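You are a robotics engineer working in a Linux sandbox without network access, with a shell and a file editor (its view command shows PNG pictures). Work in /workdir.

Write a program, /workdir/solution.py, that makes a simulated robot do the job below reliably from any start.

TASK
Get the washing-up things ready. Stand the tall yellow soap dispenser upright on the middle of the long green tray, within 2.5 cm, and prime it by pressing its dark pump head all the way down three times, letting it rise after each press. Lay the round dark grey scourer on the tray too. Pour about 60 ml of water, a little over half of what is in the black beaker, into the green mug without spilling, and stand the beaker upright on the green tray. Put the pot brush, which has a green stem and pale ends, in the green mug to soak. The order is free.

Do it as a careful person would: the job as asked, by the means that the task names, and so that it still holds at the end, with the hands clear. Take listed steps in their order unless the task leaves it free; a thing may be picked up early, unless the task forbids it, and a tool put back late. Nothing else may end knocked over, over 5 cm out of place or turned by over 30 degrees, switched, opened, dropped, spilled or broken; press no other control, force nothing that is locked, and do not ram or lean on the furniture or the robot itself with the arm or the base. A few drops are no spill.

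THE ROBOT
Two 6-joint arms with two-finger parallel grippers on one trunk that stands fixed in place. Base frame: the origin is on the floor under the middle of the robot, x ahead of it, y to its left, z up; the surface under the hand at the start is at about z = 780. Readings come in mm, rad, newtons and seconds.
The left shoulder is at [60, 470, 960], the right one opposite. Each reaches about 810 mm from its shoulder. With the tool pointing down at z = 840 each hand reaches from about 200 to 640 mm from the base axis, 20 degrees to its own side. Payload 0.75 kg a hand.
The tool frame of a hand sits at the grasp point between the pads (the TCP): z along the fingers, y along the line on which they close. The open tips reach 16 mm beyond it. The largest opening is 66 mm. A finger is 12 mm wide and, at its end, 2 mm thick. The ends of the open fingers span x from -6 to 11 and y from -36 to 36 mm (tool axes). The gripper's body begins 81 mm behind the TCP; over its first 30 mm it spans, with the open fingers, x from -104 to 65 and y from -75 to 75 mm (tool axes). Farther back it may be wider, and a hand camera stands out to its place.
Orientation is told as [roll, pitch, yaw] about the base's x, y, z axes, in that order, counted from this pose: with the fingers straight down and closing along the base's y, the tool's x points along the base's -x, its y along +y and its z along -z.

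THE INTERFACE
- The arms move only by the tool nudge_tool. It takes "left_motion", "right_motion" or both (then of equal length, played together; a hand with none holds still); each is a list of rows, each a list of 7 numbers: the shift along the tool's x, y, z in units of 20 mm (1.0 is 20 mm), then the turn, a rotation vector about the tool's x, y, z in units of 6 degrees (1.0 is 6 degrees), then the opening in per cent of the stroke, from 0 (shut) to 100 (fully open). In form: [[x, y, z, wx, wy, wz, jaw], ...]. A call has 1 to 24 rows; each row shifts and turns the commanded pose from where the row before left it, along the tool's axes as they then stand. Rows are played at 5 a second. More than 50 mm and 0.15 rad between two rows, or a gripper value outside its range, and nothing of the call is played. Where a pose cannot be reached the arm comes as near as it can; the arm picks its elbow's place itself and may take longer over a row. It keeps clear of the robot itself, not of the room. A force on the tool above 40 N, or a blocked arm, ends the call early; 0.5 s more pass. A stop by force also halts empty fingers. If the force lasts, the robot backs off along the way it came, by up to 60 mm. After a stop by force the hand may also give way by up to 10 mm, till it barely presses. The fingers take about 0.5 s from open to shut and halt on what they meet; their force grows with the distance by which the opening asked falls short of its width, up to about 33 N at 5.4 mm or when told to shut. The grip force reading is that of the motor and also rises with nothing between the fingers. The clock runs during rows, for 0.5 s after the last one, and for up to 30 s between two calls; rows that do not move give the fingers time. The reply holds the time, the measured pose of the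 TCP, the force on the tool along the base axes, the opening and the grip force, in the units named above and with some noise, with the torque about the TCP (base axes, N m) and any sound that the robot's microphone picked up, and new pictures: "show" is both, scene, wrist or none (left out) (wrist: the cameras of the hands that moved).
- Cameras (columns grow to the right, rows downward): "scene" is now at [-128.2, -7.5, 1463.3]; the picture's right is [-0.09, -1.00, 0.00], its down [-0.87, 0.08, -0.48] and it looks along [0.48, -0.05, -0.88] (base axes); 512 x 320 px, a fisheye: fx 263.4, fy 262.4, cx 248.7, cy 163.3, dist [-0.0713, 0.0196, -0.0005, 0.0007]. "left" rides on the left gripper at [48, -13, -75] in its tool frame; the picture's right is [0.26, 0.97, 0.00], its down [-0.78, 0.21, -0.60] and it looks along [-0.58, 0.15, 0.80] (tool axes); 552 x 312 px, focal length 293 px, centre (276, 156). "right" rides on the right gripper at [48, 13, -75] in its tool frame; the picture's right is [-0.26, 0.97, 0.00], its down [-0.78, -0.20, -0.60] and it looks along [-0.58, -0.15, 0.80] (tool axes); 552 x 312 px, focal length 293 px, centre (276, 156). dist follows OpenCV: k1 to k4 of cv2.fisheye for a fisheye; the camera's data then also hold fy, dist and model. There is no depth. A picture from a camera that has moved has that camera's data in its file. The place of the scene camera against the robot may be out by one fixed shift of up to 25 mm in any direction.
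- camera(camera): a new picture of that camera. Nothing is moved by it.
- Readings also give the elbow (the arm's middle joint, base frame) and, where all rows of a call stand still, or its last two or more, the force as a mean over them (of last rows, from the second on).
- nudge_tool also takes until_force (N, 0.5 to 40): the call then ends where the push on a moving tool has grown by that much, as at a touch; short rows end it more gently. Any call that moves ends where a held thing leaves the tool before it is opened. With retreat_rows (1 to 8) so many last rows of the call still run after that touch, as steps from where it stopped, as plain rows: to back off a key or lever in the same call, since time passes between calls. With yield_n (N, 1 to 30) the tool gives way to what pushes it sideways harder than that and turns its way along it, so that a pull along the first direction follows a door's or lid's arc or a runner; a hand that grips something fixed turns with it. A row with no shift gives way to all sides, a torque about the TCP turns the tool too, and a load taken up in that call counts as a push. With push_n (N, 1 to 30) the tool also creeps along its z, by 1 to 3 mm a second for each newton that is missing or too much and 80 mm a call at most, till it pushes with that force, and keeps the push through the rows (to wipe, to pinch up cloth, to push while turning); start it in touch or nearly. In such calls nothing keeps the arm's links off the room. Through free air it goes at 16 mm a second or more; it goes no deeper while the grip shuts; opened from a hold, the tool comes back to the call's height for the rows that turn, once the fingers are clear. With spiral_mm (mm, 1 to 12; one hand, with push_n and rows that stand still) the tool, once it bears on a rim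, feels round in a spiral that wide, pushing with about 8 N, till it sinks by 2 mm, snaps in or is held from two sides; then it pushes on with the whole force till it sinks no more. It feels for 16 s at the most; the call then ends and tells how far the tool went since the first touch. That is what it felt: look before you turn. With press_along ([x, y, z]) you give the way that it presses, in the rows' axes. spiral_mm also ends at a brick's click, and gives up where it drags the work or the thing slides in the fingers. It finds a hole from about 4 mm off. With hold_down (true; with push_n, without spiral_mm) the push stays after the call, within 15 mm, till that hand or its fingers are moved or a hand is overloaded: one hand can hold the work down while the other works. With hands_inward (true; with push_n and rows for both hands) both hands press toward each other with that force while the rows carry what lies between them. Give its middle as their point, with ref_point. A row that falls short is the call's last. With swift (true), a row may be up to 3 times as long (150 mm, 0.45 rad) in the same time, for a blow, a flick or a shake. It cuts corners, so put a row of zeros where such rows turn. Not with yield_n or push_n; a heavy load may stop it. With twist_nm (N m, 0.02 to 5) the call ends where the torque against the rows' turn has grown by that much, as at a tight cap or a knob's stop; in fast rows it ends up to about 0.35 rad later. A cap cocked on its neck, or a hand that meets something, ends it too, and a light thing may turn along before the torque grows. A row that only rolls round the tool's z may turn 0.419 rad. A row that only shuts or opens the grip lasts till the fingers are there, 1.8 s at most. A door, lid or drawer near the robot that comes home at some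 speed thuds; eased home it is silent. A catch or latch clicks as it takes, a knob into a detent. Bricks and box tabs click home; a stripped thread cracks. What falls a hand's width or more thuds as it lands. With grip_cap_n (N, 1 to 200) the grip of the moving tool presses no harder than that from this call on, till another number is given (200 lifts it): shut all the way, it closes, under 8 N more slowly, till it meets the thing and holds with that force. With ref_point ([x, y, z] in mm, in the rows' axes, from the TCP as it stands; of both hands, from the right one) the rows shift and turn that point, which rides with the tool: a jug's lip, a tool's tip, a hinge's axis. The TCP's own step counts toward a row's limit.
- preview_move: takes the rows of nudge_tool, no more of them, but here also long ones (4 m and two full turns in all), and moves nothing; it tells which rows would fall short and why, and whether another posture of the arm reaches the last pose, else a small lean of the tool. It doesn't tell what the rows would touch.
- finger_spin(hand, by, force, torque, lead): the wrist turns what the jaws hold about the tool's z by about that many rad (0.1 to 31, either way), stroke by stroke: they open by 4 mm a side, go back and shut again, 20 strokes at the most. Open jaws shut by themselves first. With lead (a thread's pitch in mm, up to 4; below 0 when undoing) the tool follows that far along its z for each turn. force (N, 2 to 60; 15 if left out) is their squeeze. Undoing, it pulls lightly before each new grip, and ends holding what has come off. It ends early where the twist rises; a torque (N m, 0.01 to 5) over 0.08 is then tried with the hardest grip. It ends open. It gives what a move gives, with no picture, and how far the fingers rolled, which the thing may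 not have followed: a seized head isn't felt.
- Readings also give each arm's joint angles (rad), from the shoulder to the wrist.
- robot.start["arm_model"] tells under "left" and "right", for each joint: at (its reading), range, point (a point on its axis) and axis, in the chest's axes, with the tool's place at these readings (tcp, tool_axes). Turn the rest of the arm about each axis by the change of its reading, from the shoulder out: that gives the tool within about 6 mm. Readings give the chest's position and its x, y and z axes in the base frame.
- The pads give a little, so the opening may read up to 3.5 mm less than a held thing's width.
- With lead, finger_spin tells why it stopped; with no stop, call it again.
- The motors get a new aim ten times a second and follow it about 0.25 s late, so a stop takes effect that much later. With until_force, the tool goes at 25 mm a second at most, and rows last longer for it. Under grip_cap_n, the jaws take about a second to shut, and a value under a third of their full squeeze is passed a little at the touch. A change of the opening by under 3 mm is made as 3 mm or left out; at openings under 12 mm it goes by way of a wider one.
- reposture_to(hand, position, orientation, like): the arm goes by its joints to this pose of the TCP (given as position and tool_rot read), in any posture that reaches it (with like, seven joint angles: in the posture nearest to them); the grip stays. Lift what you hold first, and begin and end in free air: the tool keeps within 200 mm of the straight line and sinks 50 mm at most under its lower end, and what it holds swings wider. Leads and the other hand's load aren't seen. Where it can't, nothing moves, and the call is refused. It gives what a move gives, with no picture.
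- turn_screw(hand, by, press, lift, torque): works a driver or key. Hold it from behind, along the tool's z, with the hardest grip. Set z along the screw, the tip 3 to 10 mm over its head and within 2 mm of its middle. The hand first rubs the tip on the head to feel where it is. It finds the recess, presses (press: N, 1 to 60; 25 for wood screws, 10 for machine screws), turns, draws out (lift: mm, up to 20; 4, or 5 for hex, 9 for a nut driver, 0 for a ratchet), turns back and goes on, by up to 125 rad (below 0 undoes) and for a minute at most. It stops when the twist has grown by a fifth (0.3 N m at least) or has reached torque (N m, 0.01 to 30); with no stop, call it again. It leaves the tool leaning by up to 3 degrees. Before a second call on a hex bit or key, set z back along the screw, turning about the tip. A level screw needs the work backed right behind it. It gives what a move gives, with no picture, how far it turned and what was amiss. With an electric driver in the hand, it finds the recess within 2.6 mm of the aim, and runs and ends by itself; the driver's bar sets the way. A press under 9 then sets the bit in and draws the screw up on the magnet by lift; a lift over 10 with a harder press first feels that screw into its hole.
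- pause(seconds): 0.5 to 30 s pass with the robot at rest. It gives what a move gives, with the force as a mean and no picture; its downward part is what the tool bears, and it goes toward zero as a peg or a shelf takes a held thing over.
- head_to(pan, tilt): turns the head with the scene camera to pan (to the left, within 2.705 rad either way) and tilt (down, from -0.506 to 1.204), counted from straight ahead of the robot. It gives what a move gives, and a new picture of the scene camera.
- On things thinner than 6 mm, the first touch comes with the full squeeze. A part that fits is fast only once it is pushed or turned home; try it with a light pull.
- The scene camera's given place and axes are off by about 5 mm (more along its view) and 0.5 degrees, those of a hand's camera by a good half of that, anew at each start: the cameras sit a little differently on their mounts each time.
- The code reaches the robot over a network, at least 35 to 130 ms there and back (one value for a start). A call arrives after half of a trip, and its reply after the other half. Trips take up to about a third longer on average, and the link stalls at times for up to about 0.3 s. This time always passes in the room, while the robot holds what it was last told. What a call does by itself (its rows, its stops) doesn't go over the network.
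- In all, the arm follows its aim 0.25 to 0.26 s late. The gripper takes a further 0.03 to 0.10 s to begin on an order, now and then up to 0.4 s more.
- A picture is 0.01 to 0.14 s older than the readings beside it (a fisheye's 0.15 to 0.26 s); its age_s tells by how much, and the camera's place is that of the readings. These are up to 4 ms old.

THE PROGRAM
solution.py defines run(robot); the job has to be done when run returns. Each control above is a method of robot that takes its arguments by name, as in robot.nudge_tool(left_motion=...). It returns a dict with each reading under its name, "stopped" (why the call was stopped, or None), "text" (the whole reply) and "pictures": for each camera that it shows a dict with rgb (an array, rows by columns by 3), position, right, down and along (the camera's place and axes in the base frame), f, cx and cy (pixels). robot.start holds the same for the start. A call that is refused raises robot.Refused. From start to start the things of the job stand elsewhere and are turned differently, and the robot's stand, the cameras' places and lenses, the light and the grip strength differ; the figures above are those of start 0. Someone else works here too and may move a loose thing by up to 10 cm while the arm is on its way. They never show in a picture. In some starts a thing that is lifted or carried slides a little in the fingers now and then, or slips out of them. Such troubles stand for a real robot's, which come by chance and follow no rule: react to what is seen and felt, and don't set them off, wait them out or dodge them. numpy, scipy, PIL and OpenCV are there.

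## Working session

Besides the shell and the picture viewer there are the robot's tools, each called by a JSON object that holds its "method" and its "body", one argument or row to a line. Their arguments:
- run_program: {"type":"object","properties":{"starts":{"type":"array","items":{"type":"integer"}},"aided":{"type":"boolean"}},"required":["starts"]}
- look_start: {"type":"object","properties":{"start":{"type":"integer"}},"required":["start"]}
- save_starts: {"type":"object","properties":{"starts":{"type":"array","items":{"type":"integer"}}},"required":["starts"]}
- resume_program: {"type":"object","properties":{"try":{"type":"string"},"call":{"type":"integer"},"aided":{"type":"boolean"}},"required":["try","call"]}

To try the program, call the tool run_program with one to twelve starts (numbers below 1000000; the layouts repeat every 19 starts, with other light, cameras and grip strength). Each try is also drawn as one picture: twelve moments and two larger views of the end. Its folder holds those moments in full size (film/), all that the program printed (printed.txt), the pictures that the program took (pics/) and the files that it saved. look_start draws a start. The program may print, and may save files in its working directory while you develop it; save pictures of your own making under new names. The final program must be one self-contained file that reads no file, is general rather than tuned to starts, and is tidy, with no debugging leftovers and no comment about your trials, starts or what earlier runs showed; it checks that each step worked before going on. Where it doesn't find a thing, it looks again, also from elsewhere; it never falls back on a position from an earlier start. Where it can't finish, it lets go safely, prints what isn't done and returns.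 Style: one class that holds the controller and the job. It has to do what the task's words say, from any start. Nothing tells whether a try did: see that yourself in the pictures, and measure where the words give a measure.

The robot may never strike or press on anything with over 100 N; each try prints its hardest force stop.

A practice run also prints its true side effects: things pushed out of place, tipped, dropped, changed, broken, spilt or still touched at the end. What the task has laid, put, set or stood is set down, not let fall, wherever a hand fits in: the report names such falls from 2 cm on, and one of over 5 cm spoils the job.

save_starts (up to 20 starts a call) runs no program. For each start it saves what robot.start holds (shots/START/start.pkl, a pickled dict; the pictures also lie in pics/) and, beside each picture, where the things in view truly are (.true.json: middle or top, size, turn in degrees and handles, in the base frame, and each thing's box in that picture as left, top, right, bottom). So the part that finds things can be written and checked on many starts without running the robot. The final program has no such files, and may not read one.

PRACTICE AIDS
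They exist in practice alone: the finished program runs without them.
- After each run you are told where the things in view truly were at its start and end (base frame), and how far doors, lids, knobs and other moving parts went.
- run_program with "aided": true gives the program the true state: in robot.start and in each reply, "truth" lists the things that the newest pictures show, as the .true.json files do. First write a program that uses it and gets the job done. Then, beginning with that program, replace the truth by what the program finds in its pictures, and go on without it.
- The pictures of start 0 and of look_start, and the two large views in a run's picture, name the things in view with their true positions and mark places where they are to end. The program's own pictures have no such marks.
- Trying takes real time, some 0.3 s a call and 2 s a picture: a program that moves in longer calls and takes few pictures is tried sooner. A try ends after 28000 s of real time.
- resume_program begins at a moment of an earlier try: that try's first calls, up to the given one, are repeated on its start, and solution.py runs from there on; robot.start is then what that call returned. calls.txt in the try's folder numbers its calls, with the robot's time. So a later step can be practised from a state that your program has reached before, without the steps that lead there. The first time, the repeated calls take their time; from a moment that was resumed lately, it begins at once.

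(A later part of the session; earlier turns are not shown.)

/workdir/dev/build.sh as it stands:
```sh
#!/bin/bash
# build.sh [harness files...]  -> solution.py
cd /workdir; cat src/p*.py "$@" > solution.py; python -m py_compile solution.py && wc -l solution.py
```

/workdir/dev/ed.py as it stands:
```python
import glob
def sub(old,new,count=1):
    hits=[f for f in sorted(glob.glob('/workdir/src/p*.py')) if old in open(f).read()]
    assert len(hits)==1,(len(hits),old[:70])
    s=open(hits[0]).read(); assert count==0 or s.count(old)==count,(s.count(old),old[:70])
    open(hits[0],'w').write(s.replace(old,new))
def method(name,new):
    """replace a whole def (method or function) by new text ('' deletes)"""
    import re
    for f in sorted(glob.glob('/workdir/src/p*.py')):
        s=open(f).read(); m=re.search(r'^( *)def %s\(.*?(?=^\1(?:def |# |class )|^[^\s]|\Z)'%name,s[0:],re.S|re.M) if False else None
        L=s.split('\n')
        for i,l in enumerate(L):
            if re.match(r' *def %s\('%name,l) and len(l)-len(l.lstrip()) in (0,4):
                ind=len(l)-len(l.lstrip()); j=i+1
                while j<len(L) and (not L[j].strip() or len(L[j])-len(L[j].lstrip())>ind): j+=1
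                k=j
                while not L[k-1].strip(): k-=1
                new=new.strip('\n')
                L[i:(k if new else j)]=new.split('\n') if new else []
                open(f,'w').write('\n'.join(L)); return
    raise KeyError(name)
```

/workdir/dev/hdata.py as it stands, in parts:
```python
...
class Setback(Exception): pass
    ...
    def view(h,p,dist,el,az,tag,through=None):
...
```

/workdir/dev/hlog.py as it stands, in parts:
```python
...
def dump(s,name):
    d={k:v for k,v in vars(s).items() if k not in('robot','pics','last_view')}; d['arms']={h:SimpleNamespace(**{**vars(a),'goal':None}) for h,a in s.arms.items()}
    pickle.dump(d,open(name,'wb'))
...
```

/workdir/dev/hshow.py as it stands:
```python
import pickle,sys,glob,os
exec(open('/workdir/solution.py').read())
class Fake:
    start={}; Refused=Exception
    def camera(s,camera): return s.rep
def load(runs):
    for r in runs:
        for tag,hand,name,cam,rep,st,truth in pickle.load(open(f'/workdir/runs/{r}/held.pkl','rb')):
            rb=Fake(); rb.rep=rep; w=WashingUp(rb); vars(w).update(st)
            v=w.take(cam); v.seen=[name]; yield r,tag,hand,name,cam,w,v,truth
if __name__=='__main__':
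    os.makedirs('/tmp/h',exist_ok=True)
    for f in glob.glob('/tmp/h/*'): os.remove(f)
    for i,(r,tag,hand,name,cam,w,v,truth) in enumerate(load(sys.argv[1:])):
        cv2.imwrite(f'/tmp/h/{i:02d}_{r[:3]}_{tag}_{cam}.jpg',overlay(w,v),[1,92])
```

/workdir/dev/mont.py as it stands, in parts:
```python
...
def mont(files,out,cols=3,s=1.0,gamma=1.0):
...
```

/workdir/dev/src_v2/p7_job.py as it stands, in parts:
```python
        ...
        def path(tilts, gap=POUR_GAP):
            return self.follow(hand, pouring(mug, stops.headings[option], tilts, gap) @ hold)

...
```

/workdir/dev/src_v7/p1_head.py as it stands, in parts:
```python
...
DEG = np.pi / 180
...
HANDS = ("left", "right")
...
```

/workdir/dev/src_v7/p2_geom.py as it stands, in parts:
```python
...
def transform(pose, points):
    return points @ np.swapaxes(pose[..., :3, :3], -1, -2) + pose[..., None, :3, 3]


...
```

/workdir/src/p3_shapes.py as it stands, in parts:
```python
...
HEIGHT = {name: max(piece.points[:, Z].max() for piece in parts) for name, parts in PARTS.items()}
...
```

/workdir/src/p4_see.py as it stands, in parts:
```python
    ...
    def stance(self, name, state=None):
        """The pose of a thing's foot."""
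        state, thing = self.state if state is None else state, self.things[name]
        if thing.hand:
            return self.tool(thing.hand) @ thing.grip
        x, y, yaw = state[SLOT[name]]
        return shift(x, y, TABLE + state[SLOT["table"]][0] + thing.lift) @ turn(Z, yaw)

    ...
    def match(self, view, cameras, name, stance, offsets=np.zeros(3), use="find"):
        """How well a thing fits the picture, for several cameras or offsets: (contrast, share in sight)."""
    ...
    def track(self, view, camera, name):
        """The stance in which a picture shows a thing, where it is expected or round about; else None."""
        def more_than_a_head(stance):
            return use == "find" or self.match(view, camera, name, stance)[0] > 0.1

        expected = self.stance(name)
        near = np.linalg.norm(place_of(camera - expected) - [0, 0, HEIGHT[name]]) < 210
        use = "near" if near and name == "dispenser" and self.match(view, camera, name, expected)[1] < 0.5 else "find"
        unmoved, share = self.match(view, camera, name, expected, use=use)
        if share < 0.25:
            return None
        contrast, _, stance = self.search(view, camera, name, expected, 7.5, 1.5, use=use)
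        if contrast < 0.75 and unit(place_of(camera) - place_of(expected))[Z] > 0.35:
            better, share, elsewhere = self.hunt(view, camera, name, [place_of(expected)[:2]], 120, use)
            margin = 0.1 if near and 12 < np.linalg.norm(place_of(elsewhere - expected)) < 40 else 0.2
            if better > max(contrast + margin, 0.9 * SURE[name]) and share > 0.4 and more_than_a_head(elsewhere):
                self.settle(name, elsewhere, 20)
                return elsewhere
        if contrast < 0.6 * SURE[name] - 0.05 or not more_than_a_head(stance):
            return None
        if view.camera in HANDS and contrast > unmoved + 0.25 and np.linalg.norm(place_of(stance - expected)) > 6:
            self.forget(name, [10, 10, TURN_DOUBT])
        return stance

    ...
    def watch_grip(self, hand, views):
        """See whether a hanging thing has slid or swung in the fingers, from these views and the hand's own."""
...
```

{"method": "run_program", "body": {
  "starts": [110,111,112,113,114,115,116,117,118,119,120,121],
  "aided": true
}}

```text
start 110: the program ran to its end; ended at 342 s after 220 calls; force stops 0; side effects: none; picture: runs/071_start110/film.png
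truly, at the start (base frame, mm): soap dispenser middle [528.0, 331.0, 887.0], turned -101.0 degrees; sponge tray middle [608.0, 22.0, 788.0], turned -75.0 degrees; soap pump middle [511.0, 334.0, 1024.0], slid to -0.0 (shut 0.0, open 14.0); steel scourer middle [528.0, -202.0, 793.0], turned 24.0 degrees; beaker middle [400.0, 95.0, 823.0], turned -150.0 degrees; tea mug middle [422.0, -26.0, 828.0], turned -95.0 degrees; pot brush middle [363.0, -130.0, 839.0], turned -74.0 degrees; floor fan vanes middle [12.0, -736.0, 990.0], turned to 0.0 degrees (shut 0.0, open 180.0)
truly, at the end (base frame, mm): soap dispenser middle [610.0, 19.0, 891.0], turned -135.0 degrees; sponge tray middle [610.0, 24.0, 788.0], turned -75.0 degrees; soap pump middle [598.0, 31.0, 1028.0], slid to -0.0 (shut 0.0, open 14.0); steel scourer middle [628.0, -45.0, 797.0], turned 7.0 degrees; beaker middle [589.0, 95.0, 827.0], turned -113.0 degrees; tea mug middle [422.0, -26.0, 828.0], turned -95.0 degrees; pot brush middle [422.0, -10.0, 843.0], turned -65.0 degrees; water jug middle [400.0, 510.0, 845.0], turned -90.0 degrees; floor fan vanes middle [12.0, -736.0, 990.0], turned to 0.0 degrees (shut 0.0, open 180.0)
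truly, parts that move: soap pump slides from 0 (shut) to 14 (open) mm: -0 at the start, -0 to 14 on the way, -0 at the end; floor fan vanes turns from 0 (shut) to 180 (open) degrees: 0 at the start, 0 to 0 on the way, 0 at the end; table stove knob turns from 0 (shut) to 150 (open) degrees: 0 at the start, 0 to 0 on the way, 0 at the end; cartridge cover turns from 0 (shut) to 115 (open) degrees: -0 at the start, -0 to -0 on the way, -0 at the end; cartridge lock lever slides from 0 (shut) to 28 (open) mm: 27.7 at the start, 27.7 to 27.7 on the way, 27.7 at the end; sesame mill crank turns from 0 (shut) to 360 (open) degrees: -0 at the start, -0 to -0 on the way, -0 at the end; rice cooker cook key slides from 0 (shut) to 2 (open) mm: -0 at the start, -0 to -0 on the way, -0 at the end; rice cooker lid turns from 0 (shut) to 100 (open) degrees: -0 at the start, -0 to -0 on the way, -0 at the end
All is done.
scoR disL beaL beaker 110.6ml mug 58.9ml bruL calls 220 t 342 cpu 30

start 111: the program ran to its end; ended at 422 s after 278 calls; force stops 0; side effects: none; picture: runs/071_start111/film.png
truly, at the start (base frame, mm): soap dispenser middle [488.0, 276.0, 887.0], turned -60.0 degrees; sponge tray middle [534.0, 25.0, 788.0], turned -118.0 degrees; soap pump middle [473.0, 267.0, 1024.0], slid to -0.0 (shut 0.0, open 14.0); steel scourer middle [465.0, -319.0, 793.0], turned -103.0 degrees; beaker middle [370.0, 154.0, 823.0], turned 103.0 degrees; tea mug middle [344.0, 0.0, 828.0], turned -107.0 degrees; pot brush middle [386.0, -209.0, 839.0], turned -37.0 degrees
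truly, at the end (base frame, mm): soap dispenser middle [537.0, 19.0, 891.0], turned -17.0 degrees; sponge tray middle [534.0, 25.0, 788.0], turned -118.0 degrees; soap pump middle [532.0, 3.0, 1028.0], slid to -0.0 (shut 0.0, open 14.0); steel scourer middle [502.0, -35.0, 797.0], turned -128.0 degrees; beaker middle [573.0, 89.0, 827.0], turned 104.0 degrees; tea mug middle [344.0, 0.0, 828.0], turned -107.0 degrees; pot brush middle [350.0, 15.0, 843.0], turned 35.0 degrees; water jug middle [350.0, 460.0, 845.0], turned -90.0 degrees; rice measure middle [540.0, 520.0, 815.0], turned -90.0 degrees
truly, parts that move: soap pump slides from 0 (shut) to 14 (open) mm: -0 at the start, -0 to 14 on the way, -0 at the end; cartridge lock lever slides from 0 (shut) to 28 (open) mm: 27.7 at the start, 27.7 to 27.7 on the way, 27.7 at the end; table stove knob turns from 0 (shut) to 150 (open) degrees: 0 at the start, 0 to 0 on the way, 0 at the end; rice cooker cook key slides from 0 (shut) to 2 (open) mm: -0 at the start, -0 to -0 on the way, -0 at the end; cartridge cover turns from 0 (shut) to 115 (open) degrees: -0 at the start, -0 to -0 on the way, -0 at the end; rice cooker lid turns from 0 (shut) to 100 (open) degrees: -0 at the start, -0 to -0 on the way, -0 at the end; sesame mill crank turns from 0 (shut) to 360 (open) degrees: -0 at the start, -0 to -0 on the way, -0 at the end
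Trying again: the dispenser has slid in the fingers.
Trying again: the dispenser has slid in the fingers.
All is done.
beaL beaker 114.1ml mug 47.0ml scoR disL slid:dis@112:29 slid:dis@113:29 slid:dis@116:25 regrip:dis@117:31 slid:dis@118:22 regrip:dis@125:14 slid:dis@126:14 beaL beaker 64.8ml mug 63.2ml bruR calls 278 t 422 cpu 39

start 112: the program ran to its end; ended at 330 s after 219 calls; force stops 0; side effects: none; picture: runs/071_start112/film.png
truly, at the start (base frame, mm): soap dispenser middle [543.0, 267.0, 887.0], turned 36.0 degrees; sponge tray middle [601.0, 18.0, 788.0], turned -74.0 degrees; soap pump middle [553.0, 253.0, 1024.0], slid to -0.0 (shut 0.0, open 14.0); steel scourer middle [479.0, -250.0, 793.0], turned 84.0 degrees; beaker middle [326.0, 77.0, 823.0], turned -94.0 degrees; tea mug middle [338.0, -89.0, 828.0], turned 168.0 degrees; pot brush middle [396.0, -325.0, 839.0], turned 108.0 degrees
truly, at the end (base frame, mm): soap dispenser middle [592.0, 19.0, 891.0], turned 7.0 degrees; sponge tray middle [601.0, 18.0, 788.0], turned -73.0 degrees; soap pump middle [594.0, 2.0, 1028.0], slid to -0.0 (shut 0.0, open 14.0); steel scourer middle [625.0, -49.0, 797.0], turned 69.0 degrees; beaker middle [583.0, 91.0, 827.0], turned -50.0 degrees; tea mug middle [338.0, -89.0, 828.0], turned 168.0 degrees; pot brush middle [349.0, -89.0, 843.0], turned 53.0 degrees; water jug middle [400.0, 460.0, 845.0], turned -90.0 degrees
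truly, parts that move: soap pump slides from 0 (shut) to 14 (open) mm: -0 at the start, -0 to 14 on the way, -0 at the end; cartridge lock lever slides from 0 (shut) to 28 (open) mm: 27.7 at the start, 27.7 to 27.7 on the way, 27.7 at the end; table stove knob turns from 0 (shut) to 150 (open) degrees: 0 at the start, 0 to 0 on the way, 0 at the end; rice cooker cook key slides from 0 (shut) to 2 (open) mm: -0 at the start, -0 to -0 on the way, -0 at the end; rice cooker lid turns from 0 (shut) to 100 (open) degrees: -0 at the start, -0 to -0 on the way, -0 at the end; cartridge cover turns from 0 (shut) to 115 (open) degrees: -0 at the start, -0 to -0 on the way, -0 at the end
All is done.
disL regrip:dis@37:12 beaL beaker 111.4ml mug 59.3ml bruR scoR calls 219 t 330 cpu 33

start 113: the program ran to its end; ended at 398 s after 265 calls; force stops 0; side effects: none; picture: runs/071_start113/film.png
truly, at the start (base frame, mm): soap dispenser middle [428.0, 267.0, 887.0], turned -37.0 degrees; sponge tray middle [597.0, 23.0, 788.0], turned 107.0 degrees; soap pump middle [417.0, 253.0, 1024.0], slid to -0.0 (shut 0.0, open 14.0); steel scourer middle [479.0, -219.0, 793.0], turned 1.0 degrees; beaker middle [316.0, 43.0, 823.0], turned -27.0 degrees; tea mug middle [432.0, -30.0, 828.0], turned -91.0 degrees; pot brush middle [552.0, -208.0, 839.0], turned 66.0 degrees
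truly, at the end (base frame, mm): soap dispenser middle [597.0, 26.0, 891.0], turned -12.0 degrees; sponge tray middle [597.0, 22.0, 788.0], turned 107.0 degrees; soap pump middle [593.0, 9.0, 1028.0], slid to -0.0 (shut 0.0, open 14.0); steel scourer middle [625.0, -47.0, 797.0], turned -18.0 degrees; beaker middle [578.0, 99.0, 827.0], turned -1.0 degrees; tea mug middle [432.0, -28.0, 828.0], turned -92.0 degrees; pot brush middle [432.0, -11.0, 843.0], turned 39.0 degrees; water jug middle [400.0, 460.0, 845.0], turned -90.0 degrees
truly, parts that move: soap pump slides from 0 (shut) to 14 (open) mm: -0 at the start, -0 to 14 on the way, -0 at the end; cartridge lock lever slides from 0 (shut) to 28 (open) mm: 27.7 at the start, 27.7 to 27.7 on the way, 27.7 at the end; rice cooker cook key slides from 0 (shut) to 2 (open) mm: -0 at the start, -0 to -0 on the way, -0 at the end; table stove knob turns from 0 (shut) to 150 (open) degrees: 0 at the start, 0 to 0 on the way, 0 at the end; cartridge cover turns from 0 (shut) to 115 (open) degrees: -0 at the start, -0 to -0 on the way, -0 at the end; rice cooker lid turns from 0 (shut) to 100 (open) degrees: -0 at the start, -0 to -0 on the way, -0 at the end
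Trying again: the right hand cannot get to its goal.
Trying again: the dispenser has slid in the fingers.
All is done.
beaL beaker 112.3ml mug 55.3ml bruR slid:bru@75:16 regrip:bru@77:39 slid:bru@78:17 bruR scoR disL slid:dis@194:27 slid:dis@195:25 regrip:dis@196:23 slid:dis@197:16 calls 265 t 398 cpu 36

start 114: the program ran to its end; ended at 313 s after 213 calls; force stops 0; side effects: none; picture: runs/071_start114/film.png
truly, at the start (base frame, mm): soap dispenser middle [476.0, 229.0, 887.0], turned 54.0 degrees; sponge tray middle [587.0, 39.0, 788.0], turned -96.0 degrees; soap pump middle [490.0, 219.0, 1024.0], slid to -0.0 (shut 0.0, open 14.0); steel scourer middle [471.0, -138.0, 793.0], turned 129.0 degrees; beaker middle [431.0, 49.0, 823.0], turned -144.0 degrees; tea mug middle [306.0, -39.0, 828.0], turned 158.0 degrees; pot brush middle [238.0, -229.0, 839.0], turned -111.0 degrees; water jug middle [350.0, 510.0, 845.0], turned -90.0 degrees; rice measure middle [540.0, 570.0, 815.0], turned -90.0 degrees; steel rice bowl middle [545.0, 435.0, 808.0], turned -90.0 degrees; small pot middle [350.0, -750.0, 818.0], turned -90.0 degrees
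truly, at the end (base frame, mm): soap dispenser middle [573.0, 32.0, 891.0], turned 45.0 degrees; sponge tray middle [586.0, 40.0, 788.0], turned -95.0 degrees; soap pump middle [585.0, 19.0, 1028.0], slid to -0.0 (shut 0.0, open 14.0); steel scourer middle [579.0, -33.0, 797.0], turned 105.0 degrees; beaker middle [599.0, 114.0, 827.0], turned -117.0 degrees; tea mug middle [306.0, -39.0, 828.0], turned 158.0 degrees; pot brush middle [320.0, -43.0, 843.0], turned -120.0 degrees; water jug middle [350.0, 510.0, 845.0], turned -90.0 degrees
truly, parts that move: soap pump slides from 0 (shut) to 14 (open) mm: -0 at the start, -0 to 14 on the way, -0 at the end; table stove knob turns from 0 (shut) to 150 (open) degrees: 0 at the start, 0 to 0 on the way, 0 at the end; cartridge lock lever slides from 0 (shut) to 28 (open) mm: 27.7 at the start, 27.7 to 27.7 on the way, 27.7 at the end; cartridge cover turns from 0 (shut) to 115 (open) degrees: -0 at the start, -0 to -0 on the way, -0 at the end; sesame mill crank turns from 0 (shut) to 360 (open) degrees: -0 at the start, -0 to -0 on the way, -0 at the end; rice cooker cook key slides from 0 (shut) to 2 (open) mm: -0 at the start, -0 to -0 on the way, -0 at the end; rice cooker lid turns from 0 (shut) to 100 (open) degrees: -0 at the start, -0 to -0 on the way, -0 at the end
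Trying again: the dispenser has slid in the fingers.
All is done.
scoR disL slid:dis@59:27 slid:dis@60:25 beaL beaker 112.9ml mug 61.5ml bruR calls 213 t 313 cpu 32

start 115: the program ran to its end; ended at 323 s after 215 calls; force stops 0; side effects: none; picture: runs/071_start115/film.png
truly, at the start (base frame, mm): soap dispenser middle [534.0, 292.0, 887.0], turned -13.0 degrees; sponge tray middle [613.0, 61.0, 788.0], turned 80.0 degrees; soap pump middle [530.0, 275.0, 1024.0], slid to -0.0 (shut 0.0, open 14.0); steel scourer middle [538.0, -259.0, 793.0], turned 155.0 degrees; beaker middle [483.0, 196.0, 823.0], turned -26.0 degrees; tea mug middle [390.0, 22.0, 828.0], turned 136.0 degrees; pot brush middle [412.0, -193.0, 839.0], turned 36.0 degrees; floor fan vanes middle [62.0, -736.0, 990.0], turned to 0.0 degrees (shut 0.0, open 180.0)
truly, at the end (base frame, mm): soap dispenser middle [609.0, 56.0, 891.0], turned -30.0 degrees; sponge tray middle [613.0, 61.0, 788.0], turned 80.0 degrees; soap pump middle [600.0, 41.0, 1028.0], slid to -0.0 (shut 0.0, open 14.0); steel scourer middle [600.0, -9.0, 797.0], turned 123.0 degrees; beaker middle [636.0, 138.0, 827.0], turned -10.0 degrees; tea mug middle [390.0, 22.0, 828.0], turned 136.0 degrees; pot brush middle [402.0, 12.0, 843.0], turned 54.0 degrees; water jug middle [450.0, 510.0, 845.0], turned -90.0 degrees; floor fan vanes middle [62.0, -736.0, 990.0], turned to 0.0 degrees (shut 0.0, open 180.0)
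truly, parts that move: soap pump slides from 0 (shut) to 14 (open) mm: -0 at the start, -0 to 14 on the way, -0 at the end; floor fan vanes turns from 0 (shut) to 180 (open) degrees: 0 at the start, 0 to 0 on the way, 0 at the end; cartridge lock lever slides from 0 (shut) to 28 (open) mm: 27.7 at the start, 27.7 to 27.7 on the way, 27.7 at the end; table stove knob turns from 0 (shut) to 150 (open) degrees: 0 at the start, 0 to 0 on the way, 0 at the end; rice cooker cook key slides from 0 (shut) to 2 (open) mm: -0 at the start, -0 to -0 on the way, -0 at the end; rice cooker lid turns from 0 (shut) to 100 (open) degrees: -0 at the start, -0 to -0 on the way, -0 at the end; cartridge cover turns from 0 (shut) to 115 (open) degrees: -0 at the start, -0 to -0 on the way, -0 at the end
All is done.
disL beaL beaker 113.7ml mug 57.5ml bruR regrip:bru@121:13 scoR calls 215 t 323 cpu 32

start 116: the program ran to its end; ended at 342 s after 229 calls; force stops 0; side effects: none; picture: runs/071_start116/film.png
truly, at the start (base frame, mm): soap dispenser middle [421.0, 154.0, 887.0], turned 80.0 degrees; sponge tray middle [550.0, -9.0, 788.0], turned 86.0 degrees; soap pump middle [438.0, 151.0, 1024.0], slid to -0.0 (shut 0.0, open 14.0); steel scourer middle [463.0, -291.0, 793.0], turned 89.0 degrees; beaker middle [410.0, 256.0, 823.0], turned -70.0 degrees; tea mug middle [319.0, 13.0, 828.0], turned -152.0 degrees; pot brush middle [394.0, -124.0, 839.0], turned 177.0 degrees; water jug middle [350.0, 460.0, 845.0], turned -90.0 degrees; rice measure middle [540.0, 520.0, 815.0], turned -90.0 degrees; steel rice bowl middle [545.0, 385.0, 808.0], turned -90.0 degrees
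truly, at the end (base frame, mm): soap dispenser middle [546.0, -11.0, 891.0], turned 29.0 degrees; sponge tray middle [551.0, -9.0, 788.0], turned 86.0 degrees; soap pump middle [554.0, -26.0, 1028.0], slid to -0.0 (shut 0.0, open 14.0); steel scourer middle [546.0, -80.0, 797.0], turned 61.0 degrees; beaker middle [552.0, 67.0, 827.0], turned -51.0 degrees; tea mug middle [319.0, 13.0, 828.0], turned -152.0 degrees; pot brush middle [335.0, 23.0, 843.0], turned -144.0 degrees; water jug middle [350.0, 460.0, 845.0], turned -90.0 degrees
truly, parts that move: soap pump slides from 0 (shut) to 14 (open) mm: -0 at the start, -0 to 14 on the way, -0 at the end; table stove knob turns from 0 (shut) to 150 (open) degrees: 0 at the start, 0 to 0 on the way, 0 at the end; cartridge lock lever slides from 0 (shut) to 28 (open) mm: 27.7 at the start, 27.7 to 27.7 on the way, 27.7 at the end; cartridge cover turns from 0 (shut) to 115 (open) degrees: -0 at the start, -0 to -0 on the way, -0 at the end; rice cooker cook key slides from 0 (shut) to 2 (open) mm: -0 at the start, -0 to -0 on the way, -0 at the end; sesame mill crank turns from 0 (shut) to 360 (open) degrees: -0 at the start, -0 to -0 on the way, -0 at the end; rice cooker lid turns from 0 (shut) to 100 (open) degrees: -0 at the start, -0 to -0 on the way, -0 at the end
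Trying again: the scourer is no longer where it was.
All is done.
scoR moved:sco@18:69 moved:sco@19:20 scoR disL regrip:dis@79:8 beaL beaker 111.6ml mug 59.5ml bruR calls 229 t 342 cpu 35

start 117: the program ran to its end; ended at 330 s after 223 calls; force stops 0; side effects: none; picture: runs/071_start117/film.png
truly, at the start (base frame, mm): soap dispenser middle [565.0, 284.0, 887.0], turned 19.0 degrees; sponge tray middle [630.0, 60.0, 788.0], turned 79.0 degrees; soap pump middle [571.0, 268.0, 1024.0], slid to -0.0 (shut 0.0, open 14.0); steel scourer middle [490.0, -185.0, 793.0], turned -165.0 degrees; beaker middle [348.0, 230.0, 823.0], turned -21.0 degrees; tea mug middle [334.0, 21.0, 828.0], turned 146.0 degrees; pot brush middle [304.0, -181.0, 839.0], turned -110.0 degrees; floor fan vanes middle [12.0, -686.0, 990.0], turned to 0.0 degrees (shut 0.0, open 180.0); small pot middle [400.0, -700.0, 818.0], turned -90.0 degrees
truly, at the end (base frame, mm): soap dispenser middle [631.0, 63.0, 891.0], turned 4.0 degrees; sponge tray middle [630.0, 60.0, 788.0], turned 79.0 degrees; soap pump middle [632.0, 46.0, 1028.0], slid to -0.0 (shut 0.0, open 14.0); steel scourer middle [615.0, -17.0, 797.0], turned -88.0 degrees; beaker middle [649.0, 130.0, 827.0], turned -35.0 degrees; tea mug middle [334.0, 21.0, 828.0], turned 146.0 degrees; pot brush middle [348.0, 14.0, 843.0], turned -109.0 degrees; water jug middle [400.0, 560.0, 845.0], turned -90.0 degrees; floor fan vanes middle [12.0, -686.0, 990.0], turned to 0.0 degrees (shut 0.0, open 180.0); small pot middle [400.0, -700.0, 818.0], turned -90.0 degrees
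truly, parts that move: soap pump slides from 0 (shut) to 14 (open) mm: -0 at the start, -0 to 14 on the way, -0 at the end; floor fan vanes turns from 0 (shut) to 180 (open) degrees: 0 at the start, 0 to 0 on the way, 0 at the end; cartridge lock lever slides from 0 (shut) to 28 (open) mm: 27.7 at the start, 27.7 to 27.7 on the way, 27.7 at the end; table stove knob turns from 0 (shut) to 150 (open) degrees: 0 at the start, 0 to 0 on the way, 0 at the end; rice cooker cook key slides from 0 (shut) to 2 (open) mm: -0 at the start, -0 to -0 on the way, -0 at the end; cartridge cover turns from 0 (shut) to 115 (open) degrees: -0 at the start, -0 to -0 on the way, -0 at the end; rice cooker lid turns from 0 (shut) to 100 (open) degrees: -0 at the start, -0 to -0 on the way, -0 at the end; sesame mill crank turns from 0 (shut) to 360 (open) degrees: -0 at the start, -0 to -0 on the way, -0 at the end
All is done.
beaL beaker 112.8ml mug 55.3ml bruR disL scoR calls 223 t 330 cpu 31

start 118: the program ran to its end; ended at 333 s after 226 calls; force stops 0; side effects: none; picture: runs/071_start118/film.png
truly, at the start (base frame, mm): soap dispenser middle [534.0, 330.0, 887.0], turned -63.0 degrees; sponge tray middle [635.0, 58.0, 788.0], turned 76.0 degrees; soap pump middle [518.0, 322.0, 1024.0], slid to -0.0 (shut 0.0, open 14.0); steel scourer middle [533.0, -248.0, 793.0], turned -135.0 degrees; beaker middle [376.0, 106.0, 823.0], turned -91.0 degrees; tea mug middle [449.0, -15.0, 828.0], turned -159.0 degrees; pot brush middle [459.0, -135.0, 839.0], turned 164.0 degrees; floor fan vanes middle [12.0, -736.0, 990.0], turned to 0.0 degrees (shut 0.0, open 180.0)
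truly, at the end (base frame, mm): soap dispenser middle [632.0, 56.0, 891.0], turned -71.0 degrees; sponge tray middle [635.0, 58.0, 788.0], turned 76.0 degrees; soap pump middle [616.0, 50.0, 1028.0], slid to -0.0 (shut 0.0, open 14.0); steel scourer middle [625.0, -11.0, 797.0], turned -122.0 degrees; beaker middle [657.0, 132.0, 827.0], turned -48.0 degrees; tea mug middle [449.0, -15.0, 828.0], turned -159.0 degrees; pot brush middle [464.0, -7.0, 843.0], turned -153.0 degrees; water jug middle [400.0, 510.0, 845.0], turned -90.0 degrees; floor fan vanes middle [12.0, -736.0, 990.0], turned to 0.0 degrees (shut 0.0, open 180.0)
truly, parts that move: soap pump slides from 0 (shut) to 14 (open) mm: -0 at the start, -0 to 14 on the way, -0 at the end; floor fan vanes turns from 0 (shut) to 180 (open) degrees: 0 at the start, 0 to 0 on the way, 0 at the end; cartridge lock lever slides from 0 (shut) to 28 (open) mm: 27.7 at the start, 27.7 to 27.7 on the way, 27.7 at the end; table stove knob turns from 0 (shut) to 150 (open) degrees: 0 at the start, 0 to 0 on the way, 0 at the end; rice cooker cook key slides from 0 (shut) to 2 (open) mm: -0 at the start, -0 to -0 on the way, -0 at the end; rice cooker lid turns from 0 (shut) to 100 (open) degrees: -0 at the start, -0 to -0 on the way, -0 at the end; cartridge cover turns from 0 (shut) to 115 (open) degrees: -0 at the start, -0 to -0 on the way, -0 at the end; sesame mill crank turns from 0 (shut) to 360 (open) degrees: -0 at the start, -0 to -0 on the way, -0 at the end
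All is done.
disL beaL beaker 113.0ml mug 58.0ml bruR scoR calls 226 t 333 cpu 33

start 119: the program ran to its end; ended at 340 s after 219 calls; force stops 0; side effects: none; picture: runs/071_start119/film.png
truly, at the start (base frame, mm): soap dispenser middle [403.0, 175.0, 887.0], turned 6.0 degrees; sponge tray middle [554.0, -5.0, 788.0], turned 95.0 degrees; soap pump middle [405.0, 158.0, 1024.0], slid to -0.0 (shut 0.0, open 14.0); steel scourer middle [486.0, -334.0, 793.0], turned -69.0 degrees; beaker middle [414.0, 62.0, 823.0], turned -56.0 degrees; tea mug middle [292.0, -113.0, 828.0], turned -59.0 degrees; pot brush middle [391.0, -152.0, 839.0], turned -151.0 degrees
truly, at the end (base frame, mm): soap dispenser middle [552.0, -8.0, 891.0], turned 15.0 degrees; sponge tray middle [555.0, -5.0, 788.0], turned 95.0 degrees; soap pump middle [557.0, -24.0, 1028.0], slid to -0.0 (shut 0.0, open 14.0); steel scourer middle [566.0, -76.0, 797.0], turned -61.0 degrees; beaker middle [553.0, 69.0, 827.0], turned -23.0 degrees; tea mug middle [292.0, -113.0, 828.0], turned -59.0 degrees; pot brush middle [288.0, -100.0, 843.0], turned -121.0 degrees; water jug middle [350.0, 410.0, 845.0], turned -90.0 degrees; rice measure middle [540.0, 470.0, 815.0], turned -90.0 degrees
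truly, parts that move: soap pump slides from 0 (shut) to 14 (open) mm: -0 at the start, -0 to 14 on the way, -0 at the end; table stove knob turns from 0 (shut) to 150 (open) degrees: 0 at the start, 0 to 0 on the way, 0 at the end; cartridge lock lever slides from 0 (shut) to 28 (open) mm: 27.7 at the start, 27.7 to 27.7 on the way, 27.7 at the end; cartridge cover turns from 0 (shut) to 115 (open) degrees: -0 at the start, -0 to -0 on the way, -0 at the end; rice cooker cook key slides from 0 (shut) to 2 (open) mm: -0 at the start, -0 to -0 on the way, -0 at the end; rice cooker lid turns from 0 (shut) to 100 (open) degrees: -0 at the start, -0 to -0 on the way, -0 at the end
All is done.
scoR disL beaL beaker 111.8ml mug 57.6ml bruR calls 219 t 340 cpu 33

start 120: the program ran to its end; ended at 347 s after 224 calls; force stops 0; side effects: none; picture: runs/071_start120/film.png
truly, at the start (base frame, mm): soap dispenser middle [538.0, 203.0, 887.0], turned 102.0 degrees; sponge tray middle [604.0, -16.0, 788.0], turned -122.0 degrees; soap pump middle [555.0, 207.0, 1024.0], slid to -0.0 (shut 0.0, open 14.0); steel scourer middle [515.0, -206.0, 793.0], turned -158.0 degrees; beaker middle [305.0, 133.0, 823.0], turned -55.0 degrees; tea mug middle [415.0, 42.0, 828.0], turned -74.0 degrees; pot brush middle [403.0, -257.0, 839.0], turned 153.0 degrees
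truly, at the end (base frame, mm): soap dispenser middle [605.0, -17.0, 891.0], turned 113.0 degrees; sponge tray middle [605.0, -16.0, 788.0], turned -122.0 degrees; soap pump middle [621.0, -10.0, 1028.0], slid to -0.0 (shut 0.0, open 14.0); steel scourer middle [571.0, -77.0, 797.0], turned -163.0 degrees; beaker middle [649.0, 50.0, 827.0], turned -60.0 degrees; tea mug middle [415.0, 42.0, 828.0], turned -74.0 degrees; pot brush middle [413.0, 56.0, 843.0], turned -160.0 degrees; water jug middle [400.0, 460.0, 845.0], turned -90.0 degrees
truly, parts that move: soap pump slides from 0 (shut) to 14 (open) mm: -0 at the start, -0 to 14 on the way, -0 at the end; rice cooker cook key slides from 0 (shut) to 2 (open) mm: -0 at the start, -0 to -0 on the way, -0 at the end; cartridge lock lever slides from 0 (shut) to 28 (open) mm: 27.7 at the start, 27.7 to 27.7 on the way, 27.7 at the end; table stove knob turns from 0 (shut) to 150 (open) degrees: 0 at the start, 0 to 0 on the way, 0 at the end; cartridge cover turns from 0 (shut) to 115 (open) degrees: -0 at the start, -0 to -0 on the way, -0 at the end; rice cooker lid turns from 0 (shut) to 100 (open) degrees: -0 at the start, -0 to -0 on the way, -0 at the end; sesame mill crank turns from 0 (shut) to 360 (open) degrees: -0 at the start, -0 to -0 on the way, -0 at the end
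All is done.
beaL beaker 113.0ml mug 56.4ml bruR slid:bru@77:11 regrip:bru@85:18 slid:bru@86:11 scoR disL calls 224 t 346 cpu 32

start 121: the program ran to its end; ended at 404 s after 263 calls; force stops 0; side effects: none; picture: runs/071_start121/film.png
truly, at the start (base frame, mm): soap dispenser middle [364.0, 129.0, 887.0], turned 9.0 degrees; sponge tray middle [588.0, -122.0, 788.0], turned -80.0 degrees; soap pump middle [367.0, 112.0, 1024.0], slid to -0.0 (shut 0.0, open 14.0); steel scourer middle [391.0, -460.0, 793.0], turned -166.0 degrees; beaker middle [358.0, -63.0, 823.0], turned -65.0 degrees; tea mug middle [315.0, -167.0, 828.0], turned 166.0 degrees; pot brush middle [321.0, -351.0, 839.0], turned -102.0 degrees; water jug middle [350.0, 309.0, 845.0], turned -90.0 degrees
truly, at the end (base frame, mm): soap dispenser middle [586.0, -127.0, 891.0], turned 2.0 degrees; sponge tray middle [589.0, -121.0, 788.0], turned -80.0 degrees; soap pump middle [586.0, -144.0, 1028.0], slid to -0.0 (shut 0.0, open 14.0); steel scourer middle [603.0, -189.0, 797.0], turned -164.0 degrees; beaker middle [579.0, -40.0, 827.0], turned -32.0 degrees; tea mug middle [315.0, -167.0, 828.0], turned 166.0 degrees; pot brush middle [329.0, -169.0, 843.0], turned -132.0 degrees; water jug middle [350.0, 309.0, 845.0], turned -90.0 degrees
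truly, parts that move: soap pump slides from 0 (shut) to 14 (open) mm: -0 at the start, -0 to 14 on the way, -0 at the end; rice cooker cook key slides from 0 (shut) to 2 (open) mm: -0 at the start, -0 to -0 on the way, -0 at the end; table stove knob turns from 0 (shut) to 150 (open) degrees: 0 at the start, 0 to 0 on the way, 0 at the end; cartridge lock lever slides from 0 (shut) to 28 (open) mm: 27.7 at the start, 27.7 to 27.7 on the way, 27.7 at the end; cartridge cover turns from 0 (shut) to 115 (open) degrees: -0 at the start, -0 to -0 on the way, -0 at the end; rice cooker lid turns from 0 (shut) to 100 (open) degrees: -0 at the start, -0 to -0 on the way, -0 at the end; sesame mill crank turns from 0 (shut) to 360 (open) degrees: -0 at the start, -0 to -0 on the way, -0 at the end
All is done.
scoR beaR beaker 112.1ml mug 57.5ml bruR disL disR calls 263 t 404 cpu 38
```

```bash
cd /workdir; for s in 114 112 111; do echo == $s; awk '/PICK_UP dispenser/{f=1} f{print} /LET_GO/{if(f){getline; print; getline; print; getline; print; exit}}' runs/071_start$s/log.txt | grep -v "glide r\|look left   |" | tail -n +7 | cut -c1-190 | sed 's/look scene.*|/scene/'; done
```

```text
== 114
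 57  glide l 3 at [477. 237. 983.] miss [-0.5  2.9  1.1] q [  43.   14.  130. -132.   59.  157.] w 65.9
 58  jaw l 0 21.8
 59   TRUE dispenser in hand [ -2.   2. -27.] tilt 0.4 w 14.7 z -16.5
 59 SETBACK in pick_up the dispenser has slid in the fingers
 59 SETBACK in bring the dispenser has slid in the fingers
 60   TRUE dispenser in hand [ 0.2 -0.2 25. ] tilt 0.4 w None z -16.5
 60 scene dis[7.5 9.2]
 61   grip dispenser ['scene'] centre err [8.6 8.7 2.6] -> [8.6 8.7 2.6] true tilt 1 est 1
 61 PUT_DOWN left
 64  glide l 3 at [ 585.   43. 1062.] miss [ 2.1  3.5 -7.2] q [  43.   31.   81. -133.   23.  141.] w 14.7
 64 CONFIRM left
 65 scene dis[9.6 7.1]
 67 look right tra 0.93/0.7 bea!0.45/0.2 sco 0.94/0.8  | dis[10.4  6.1]
 69 scene dis[11.   5.7]
 70   grip dispenser ['scene', 'right'] centre err [11.8  4.1  4.4] -> [11.8  4.1  4.4] true tilt 2 est 1
 71  glide l 2 at [ 582.   39. 1034.] miss [-0.7 -1.2 -5.5] q [  43.   34.   83. -138.   27.  147.] w 14.4
 71 LOWER left
 79  sink [9.6, 3.5, 4.2, 0.1, 0.2, 0.2, 0.2] drift [ -2.5  -1.6 -18.1] z 8.4 F [-4.4, 2.7, -1.0]
 79 LET_GO left 33.3
 80  jaw l 65.8 65.9
 81  glide l 3 at [578.  37. 982.] miss [-2.5 -0.5 -0.6] q [  44.   38.   85. -146.   32.  156.] w 65.9
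 82  glide l 6 at [519.  69. 989.] miss [-2.5  0.5  2.6] q [  46.   28.  104. -149.   40.  160.] w 65.9
== 112
 26  jaw l 0 22.2
 27  glide l 3 at [ 544.  265. 1009.] miss [-0.1  0.3 -6.9] q [  36.   15.  119. -133.   51.  150.] w 22.2
 28 scene dis[-1.2  2.3] bru[ 6.1 -2.7]
 29   grip dispenser ['scene'] centre err [-0.4  3.  -0.4] -> [-0.4  3.  -0.4] true tilt 1 est 1
 29 PUT_DOWN left
 31  glide l 1 at [ 600.   14. 1037.] miss [ 0.8  0.8 -5.8] q [  45.   38.   73. -137.   24.  142.] w 22.2
 31 CONFIRM left
 32 scene tra[-4.2  0.7] dis[-0.4  3.8] bru[ 5.8 -2.5]
 34 look right tra 0.85/0.7  | tra[ 6.  -3.5] dis[-0.4  4.8] bru[ 5.2 -1.3] MOVED ['tray [11.6 -4.5  0.1]']
 36 scene dis[1.  4.1] bru[ 4.3 -1.6] MOVED ['tray [-12.2   4.2  -0.4]']
 37   grip dispenser ['scene', 'right'] CHANGED foot [10.7 -5.7  0.9] [ 1.8 -1.5  0. ] centre err [1.9 3.5 0. ] -> [ 8.7 -0.1  0.9] true tilt 1 est 2
 38  glide l 3 at [ 595.   14. 1012.] miss [ 0.7  0.3 -0. ] q [  45.   39.   75. -140.   25.  146.] w 22.2
 38 LOWER left
 47   TRUE dispenser in hand [-6.6  2.5  0. ] tilt -0.2 w 22.2 z -13.5
 48  sink [4.6, 3.9, 3.2, 5.6, 4.5, 4.6, 0.3, 0.1, 0.1] drift [  0.6  -0.1 -26.9] z 5.1 F [-5.1, 4.5, -1.3]
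 48 LET_GO left
 49  jaw l 66.2 66.0
 50  glide l 6 at [539.  44. 994.] miss [ 1.  -0.1  5. ] q [  48.   31.   94. -148.   35.  156.] w 66.0
 52  glide l 1 at [ 290.  470. 1179.] miss [-0.3 -0.4 -0.8] q [  1. -19.  87.  -3. 113.   3.] w 66.0
== 111
111  jaw l 0 22.1
112   TRUE dispenser in hand [ -7.   -7.  -27.7] tilt 3.3 w 12.0 z -15.5
112 SETBACK in pick_up the dispenser has slid in the fingers
112 SETBACK in bring the dispenser has slid in the fingers
113   TRUE dispenser in hand [ 5.2 11.8 26. ] tilt 5.3 w None z -14.5
113 scene dis[ 2.9 -2.9]
114   grip dispenser ['scene'] centre err [ 8.2 -8.8  2.2] -> [ 8.2 -8.8  2.2] true tilt 8 est 1
114 PUT_DOWN left
115 SETBACK in put_down the dispenser has slid in the fingers
116   TRUE dispenser in hand [-3.2  3.6 25. ] tilt 7.7 w None z 18.5
116 scene dis[ 4.6 -6. ]
117   grip dispenser ['scene'] CHANGED foot [-15.7  18.8  19. ] [-5.4 -1.1  0. ] centre err [  7.2  -7.4 -22.8] -> [-1.8  3.5 -4.6] true tilt 9 est 7
117 PUT_DOWN left
118   TRUE dispenser in hand [  9.   -9.6 -17.3] tilt 2.5 w 5.0 z 19.5
119  glide l 3 at [ 538.   16. 1066.] miss [ 1.4 -0.3 -8.4] q [  38.   27.   86.  137.   26. -141.] w 5.0
119 CONFIRM left
120 scene dis[-4.7  3.6]
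122 look right tra 0.92/0.7 mug 0.69/0.3 bea 0.75/0.6 sco 0.92/1.0  | dis[-3.5  3.3]
124 scene dis[-4.4  2.9]
125   grip dispenser ['scene', 'right'] CHANGED foot [-0.1  0.3 13.6] [-0.5 -0.1  0. ] centre err [-3.5  1.9 -5.3] -> [-3.1  1.4  8.3] true tilt 3 est 2
126   TRUE dispenser in hand [  0.4  -0.2 -13.8] tilt 0.6 w 5.0 z 5.5
126  glide l 3 at [ 535.   17. 1031.] miss [-1.1 -1.2 -0.2] q [  38.   30.   89.  148.   32. -153.] w 5.0
126 LOWER left
139  sink [4.8, 4.0, 3.0, 4.3, 3.3, 0.2, 0.2, 0.4, 0.0, 0.0, 0.2, 0.1] drift [ -0.2   0.8 -21. ] z 10.8 F [6.6, -3.5, -1.3]
139 LET_GO left 29.8
140  jaw l 66.1 65.7
141  glide l 3 at [535.  17. 983.] miss [ 0.8 -0.6  3. ] q [  38.   36.   91.  154.   40. -160.] w 65.7
142  glide l 6 at [500.  70. 988.] miss [1.4 0.  4. ] q [  35.   27.  108.  155.   49. -163.] w 65.7
```

```bash
cd /workdir; cat > /tmp/e2.py <<'EOF'
exec(open('/workdir/dev/ed.py').read())
sub('''if view.camera in HANDS and contrast > unmoved''','''if near and name == self.task and contrast > unmoved''')
EOF
python3 /tmp/e2.py; dev/build.sh dev/hlog.py; ls dev/*.py | tr '\n' ' '; ls runs/0[5-7]*/grips/*.pkl | wc -l; du -sh runs; df -h . | tail -1; cat dev/gtest.py 2>/dev/null | head -40
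```

```text
1782 solution.py
dev/a1.py dev/a2.py dev/a3.py dev/a4.py dev/a5.py dev/a6.py dev/a7.py dev/base.py dev/berr.py dev/bholds.py dev/bias.py dev/bside.py dev/btest.py dev/calls.py dev/cfit.py dev/cfit3.py dev/cgather.py dev/cstab.py dev/ctest.py dev/dm.py dev/drops.py dev/dtest.py dev/dtest2.py dev/e1.py dev/e2.py dev/e3.py dev/e4.py dev/e5.py dev/e6.py dev/ed.py dev/ends.py dev/fing.py dev/fing2.py dev/flow.py dev/force.py dev/fric.py dev/fric2.py dev/fric3.py dev/fric4.py dev/gltest.py dev/gmm.py dev/gtest.py dev/gtest2.py dev/gtune.py dev/hdata.py dev/held.py dev/hfall.py dev/hheld.py dev/hhold.py dev/hlog.py dev/hpost.py dev/hpre.py dev/hres.py dev/hshow.py dev/hstop.py dev/hsw2.py dev/hswing.py dev/htrunk.py dev/hvar.py dev/last.py dev/load.py dev/mont.py dev/offv.py dev/p11.py dev/pfit.py dev/pfit2.py dev/pics.py dev/place.py dev/place2.py dev/pourerr.py dev/pours.py dev/ptest.py dev/ptest2.py dev/relief.py dev/replay.py dev/rewind.py dev/rtest.py dev/soap.py dev/t1.py dev/t2.py dev/t3.py dev/t4.py dev/t5.py dev/t6.py dev/t7.py dev/trace.py dev/trayfit.py dev/truth.py dev/vis0.py dev/vtest.py dev/zoom.py 315
10G	runs
/dev/vda        252G   13G   69G  16% /
__name__='x'; exec(open('/workdir/dev/hshow.py').read())
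import itertools
os.makedirs('/tmp/h',exist_ok=True)
for f in glob.glob('/tmp/h/*'): os.remove(f)
k=0
for (r,tag),grp in itertools.groupby(load(sys.argv[1:]),lambda x:x[:2]):
    grp=list(grp); hand,name=grp[0][2:4]; w=grp[-1][5]; views=[g[6] for g in grp]; t=grp[1][7][name]
    g0=w.things[name].grip; H={'dispenser':215}.get(name,HEIGHT[name])
    def err(g):
        s=w.tool(hand)@g; return f'centre err {transform(s,np.array([[0,0,H/2]]))[0]-t["centre"]} tilt {np.arccos(min(1,s[2,2]))/DEG:.0f}'
    print(r,tag,name,'true tilt',t['tilt'],'| before:',err(g0))
    for sel in ([0],[1],[0,1],[1,2],[0,1,2]):
        if max(sel)>=len(views): continue
        t0=time.time(); g=w.grip_seen(hand,[views[i] for i in sel])
        print('   ',[views[i].camera for i in sel],'same' if g is None else err(g),'%.1fs'%(time.time()-t0))
    if g is not None: w.things[name].grip=g
    for v in views: cv2.imwrite(f'/tmp/h/{k:02d}_{r[:3]}_{tag}_{v.camera}.jpg',overlay(w,v),[1,92]); k+=1
```

```bash
cd /workdir; cat > dev/g3.py <<'EOF'
"""offline test of watch_grip on the stored hover views. g3.py GLOB.. ; uses Variant below"""
import sys,copy; sys.path.insert(0,'/workdir/dev'); from replay import *
from multiprocessing import Pool
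class V(WashingUp):
    def __init__(s,hand,n,tool,g,own): s.things={n:SimpleNamespace(hand=hand,grip=g)}; s._t=tool; s.own=own; s.state=None
    def tool(s,h): return s._t
    def take(s,h): return s.own
def load(f):
    hand,n,tool,g,views,c,tilt=pickle.load(open(f,'rb'))
    for v in views:
        v.depth=np.float32(v.depth); v.owner=np.float32(v.owner); v.colours={k:np.float32(x) for k,x in v.colours.items()}
    return hand,n,tool,g,views,c,tilt
def centre(w,n): return transform(w.stance(n),np.array([[0,0,{'dispenser':215}.get(n,HEIGHT[n])/2]]))[0]
def one(f):
    hand,n,tool,g,views,c,tilt=load(f)
    if len(views)<3 or c is None: return None
    w=V(hand,n,tool,g,views[-1]); e0=centre(w,n)-c; w.watch_grip(hand,views[:-1]); e1=centre(w,n)-c
    st=w.stance(n); N=np.array([(x,y,0) for x in np.arange(-16.5,17,1.5) for y in np.arange(-16.5,17,1.5)])
    fits=[np.array(w.match(v,v.eye,n,st,N)) for v in views[:-1]]
    return f,n,e0,e1,N,fits,tilt,np.arccos(min(1,st[2,2]))/DEG
if __name__=='__main__':
    F=sorted(sum([glob.glob('/workdir/runs/'+g+'/grips/*.pkl') for g in sys.argv[1:]],[]))
    R=[r for r in Pool(2).map(one,F) if r]; pickle.dump(R,open('/tmp/g3.pkl','wb')); print(len(R))
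EOF
export OMP_NUM_THREADS=1 OPENBLAS_NUM_THREADS=1; time python3 dev/g3.py '05[45]_*' '06[6-9]_*' '071_*'
cat > dev/g3b.py <<'EOF'
import pickle,numpy as np
np.set_printoptions(precision=1,suppress=True,linewidth=200)
R=pickle.load(open('/tmp/g3.pkl','rb'))
for name in('dispenser','brush'):
    S=[r for r in R if r[1]==name]
    def rep(tag,E):
        E=np.array(E)[:,:2]; d=np.linalg.norm(E,axis=1); print(name,tag,len(E),'mean',E.mean(0),'sd',E.std(0),'top',np.sort(d)[-6:])
    rep('before',[r[2] for r in S]); rep('watch',[r[3] for r in S])
    for k in(0.0005,0.001,0.002):
      for T in(0.02,0.05):
        E=[]
        for f,n,e0,e1,N,fits,*_ in S:
            fit=sum(c*np.sqrt(s) for c,s in fits)-k*np.sum(N**2,1); w=np.exp((fit-fit.max())/T); E.append(e1+w@N/w.sum())
        rep(f'k{k} T{T}',E)
EOF
python3 dev/g3b.py
```

```text
149
dispenser before 75 mean [1.3 1.5] sd [2.1 2.1] top [ 5.4  6.8  7.   7.1  7.2 12.5]
dispenser watch 75 mean [1.4 1.6] sd [2.2 1.7] top [ 5.4  6.6  7.   7.1  8.7 12.5]
dispenser k0.0005 T0.02 75 mean [2.5 1.1] sd [3.  2.2] top [ 6.6  7.4  7.4  9.3 11.5 18.2]
dispenser k0.0005 T0.05 75 mean [2.6 1.1] sd [2.7 2.2] top [ 6.4  6.6  7.5  9.9 11.6 16.1]
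dispenser k0.001 T0.02 75 mean [2.4 1.1] sd [2.7 2.2] top [ 6.5  7.   7.1  9.2 11.1 15.5]
dispenser k0.001 T0.05 75 mean [2.4 1.2] sd [2.5 2.1] top [ 6.   6.4  7.2  9.6 11.2 12.4]
dispenser k0.002 T0.02 75 mean [2.1 1.2] sd [2.3 1.8] top [ 6.3  6.5  6.6  6.7  9.  10.6]
dispenser k0.002 T0.05 75 mean [2.2 1.3] sd [2.2 1.8] top [ 5.8  6.1  6.7  7.6  9.1 10.6]
brush before 74 mean [ 0.8 -0.4] sd [3.6 2.7] top [ 6.9  9.6 12.2 12.7 14.9 15.5]
brush watch 74 mean [ 1.6 -0.1] sd [2. 2.] top [5.4 5.7 5.8 5.9 6.9 7.2]
brush k0.0005 T0.02 74 mean [0.3 1. ] sd [2.  1.9] top [5.  5.1 5.4 5.8 6.2 7.7]
brush k0.0005 T0.05 74 mean [0.2 1.1] sd [1.9 1.8] top [4.9 4.9 5.1 5.7 5.7 6.9]
brush k0.001 T0.02 74 mean [0.4 1. ] sd [2.  1.9] top [4.9 5.1 5.3 5.8 6.3 7.3]
brush k0.001 T0.05 74 mean [0.3 1. ] sd [1.8 1.8] top [4.8 5.  5.  5.7 5.8 6.5]
brush k0.002 T0.02 74 mean [0.5 0.8] sd [1.9 1.9] top [4.8 4.9 5.  5.8 6.3 6.4]
brush k0.002 T0.05 74 mean [0.4 0.9] sd [1.8 1.8] top [4.6 4.9 5.  5.7 5.8 6.1]
real	0m18.332s
user	0m27.245s
sys	0m1.390s
```

```bash
cd /workdir; ls runs/071_start114/ov | sed -n 12,26p | tr '\n' ' '; python3 - <<'EOF'
import cv2,numpy as np,sys
sys.path.insert(0,'dev'); from mont import mont
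d='runs/071_start114/ov/'
a=cv2.imread(d+'069_scene.jpg'); b=cv2.imread(d+'067_right.jpg'); c=cv2.imread(d+'070_left_held.jpg'); e=cv2.imread(d+'060_scene.jpg')
f=lambda im,x,y,w,h,s: cv2.resize(im[y:y+h,x:x+w],None,fx=s,fy=s,interpolation=cv2.INTER_CUBIC)
mont([f(a,150,50,184,156,3),cv2.resize(b,(552,468)),f(e,90,50,184,156,3),cv2.resize(c,(552,468))],'m0.png',2,1)
EOF
```

```text
045_scene.jpg 047_left.jpg 049_left.jpg 052_scene.jpg 053_left.jpg 056_left.jpg 060_scene.jpg 061_left_held.jpg 065_scene.jpg 067_right.jpg 069_scene.jpg 070_left_held.jpg 085_scene.jpg 087_left.jpg 089_left.jpg 
```

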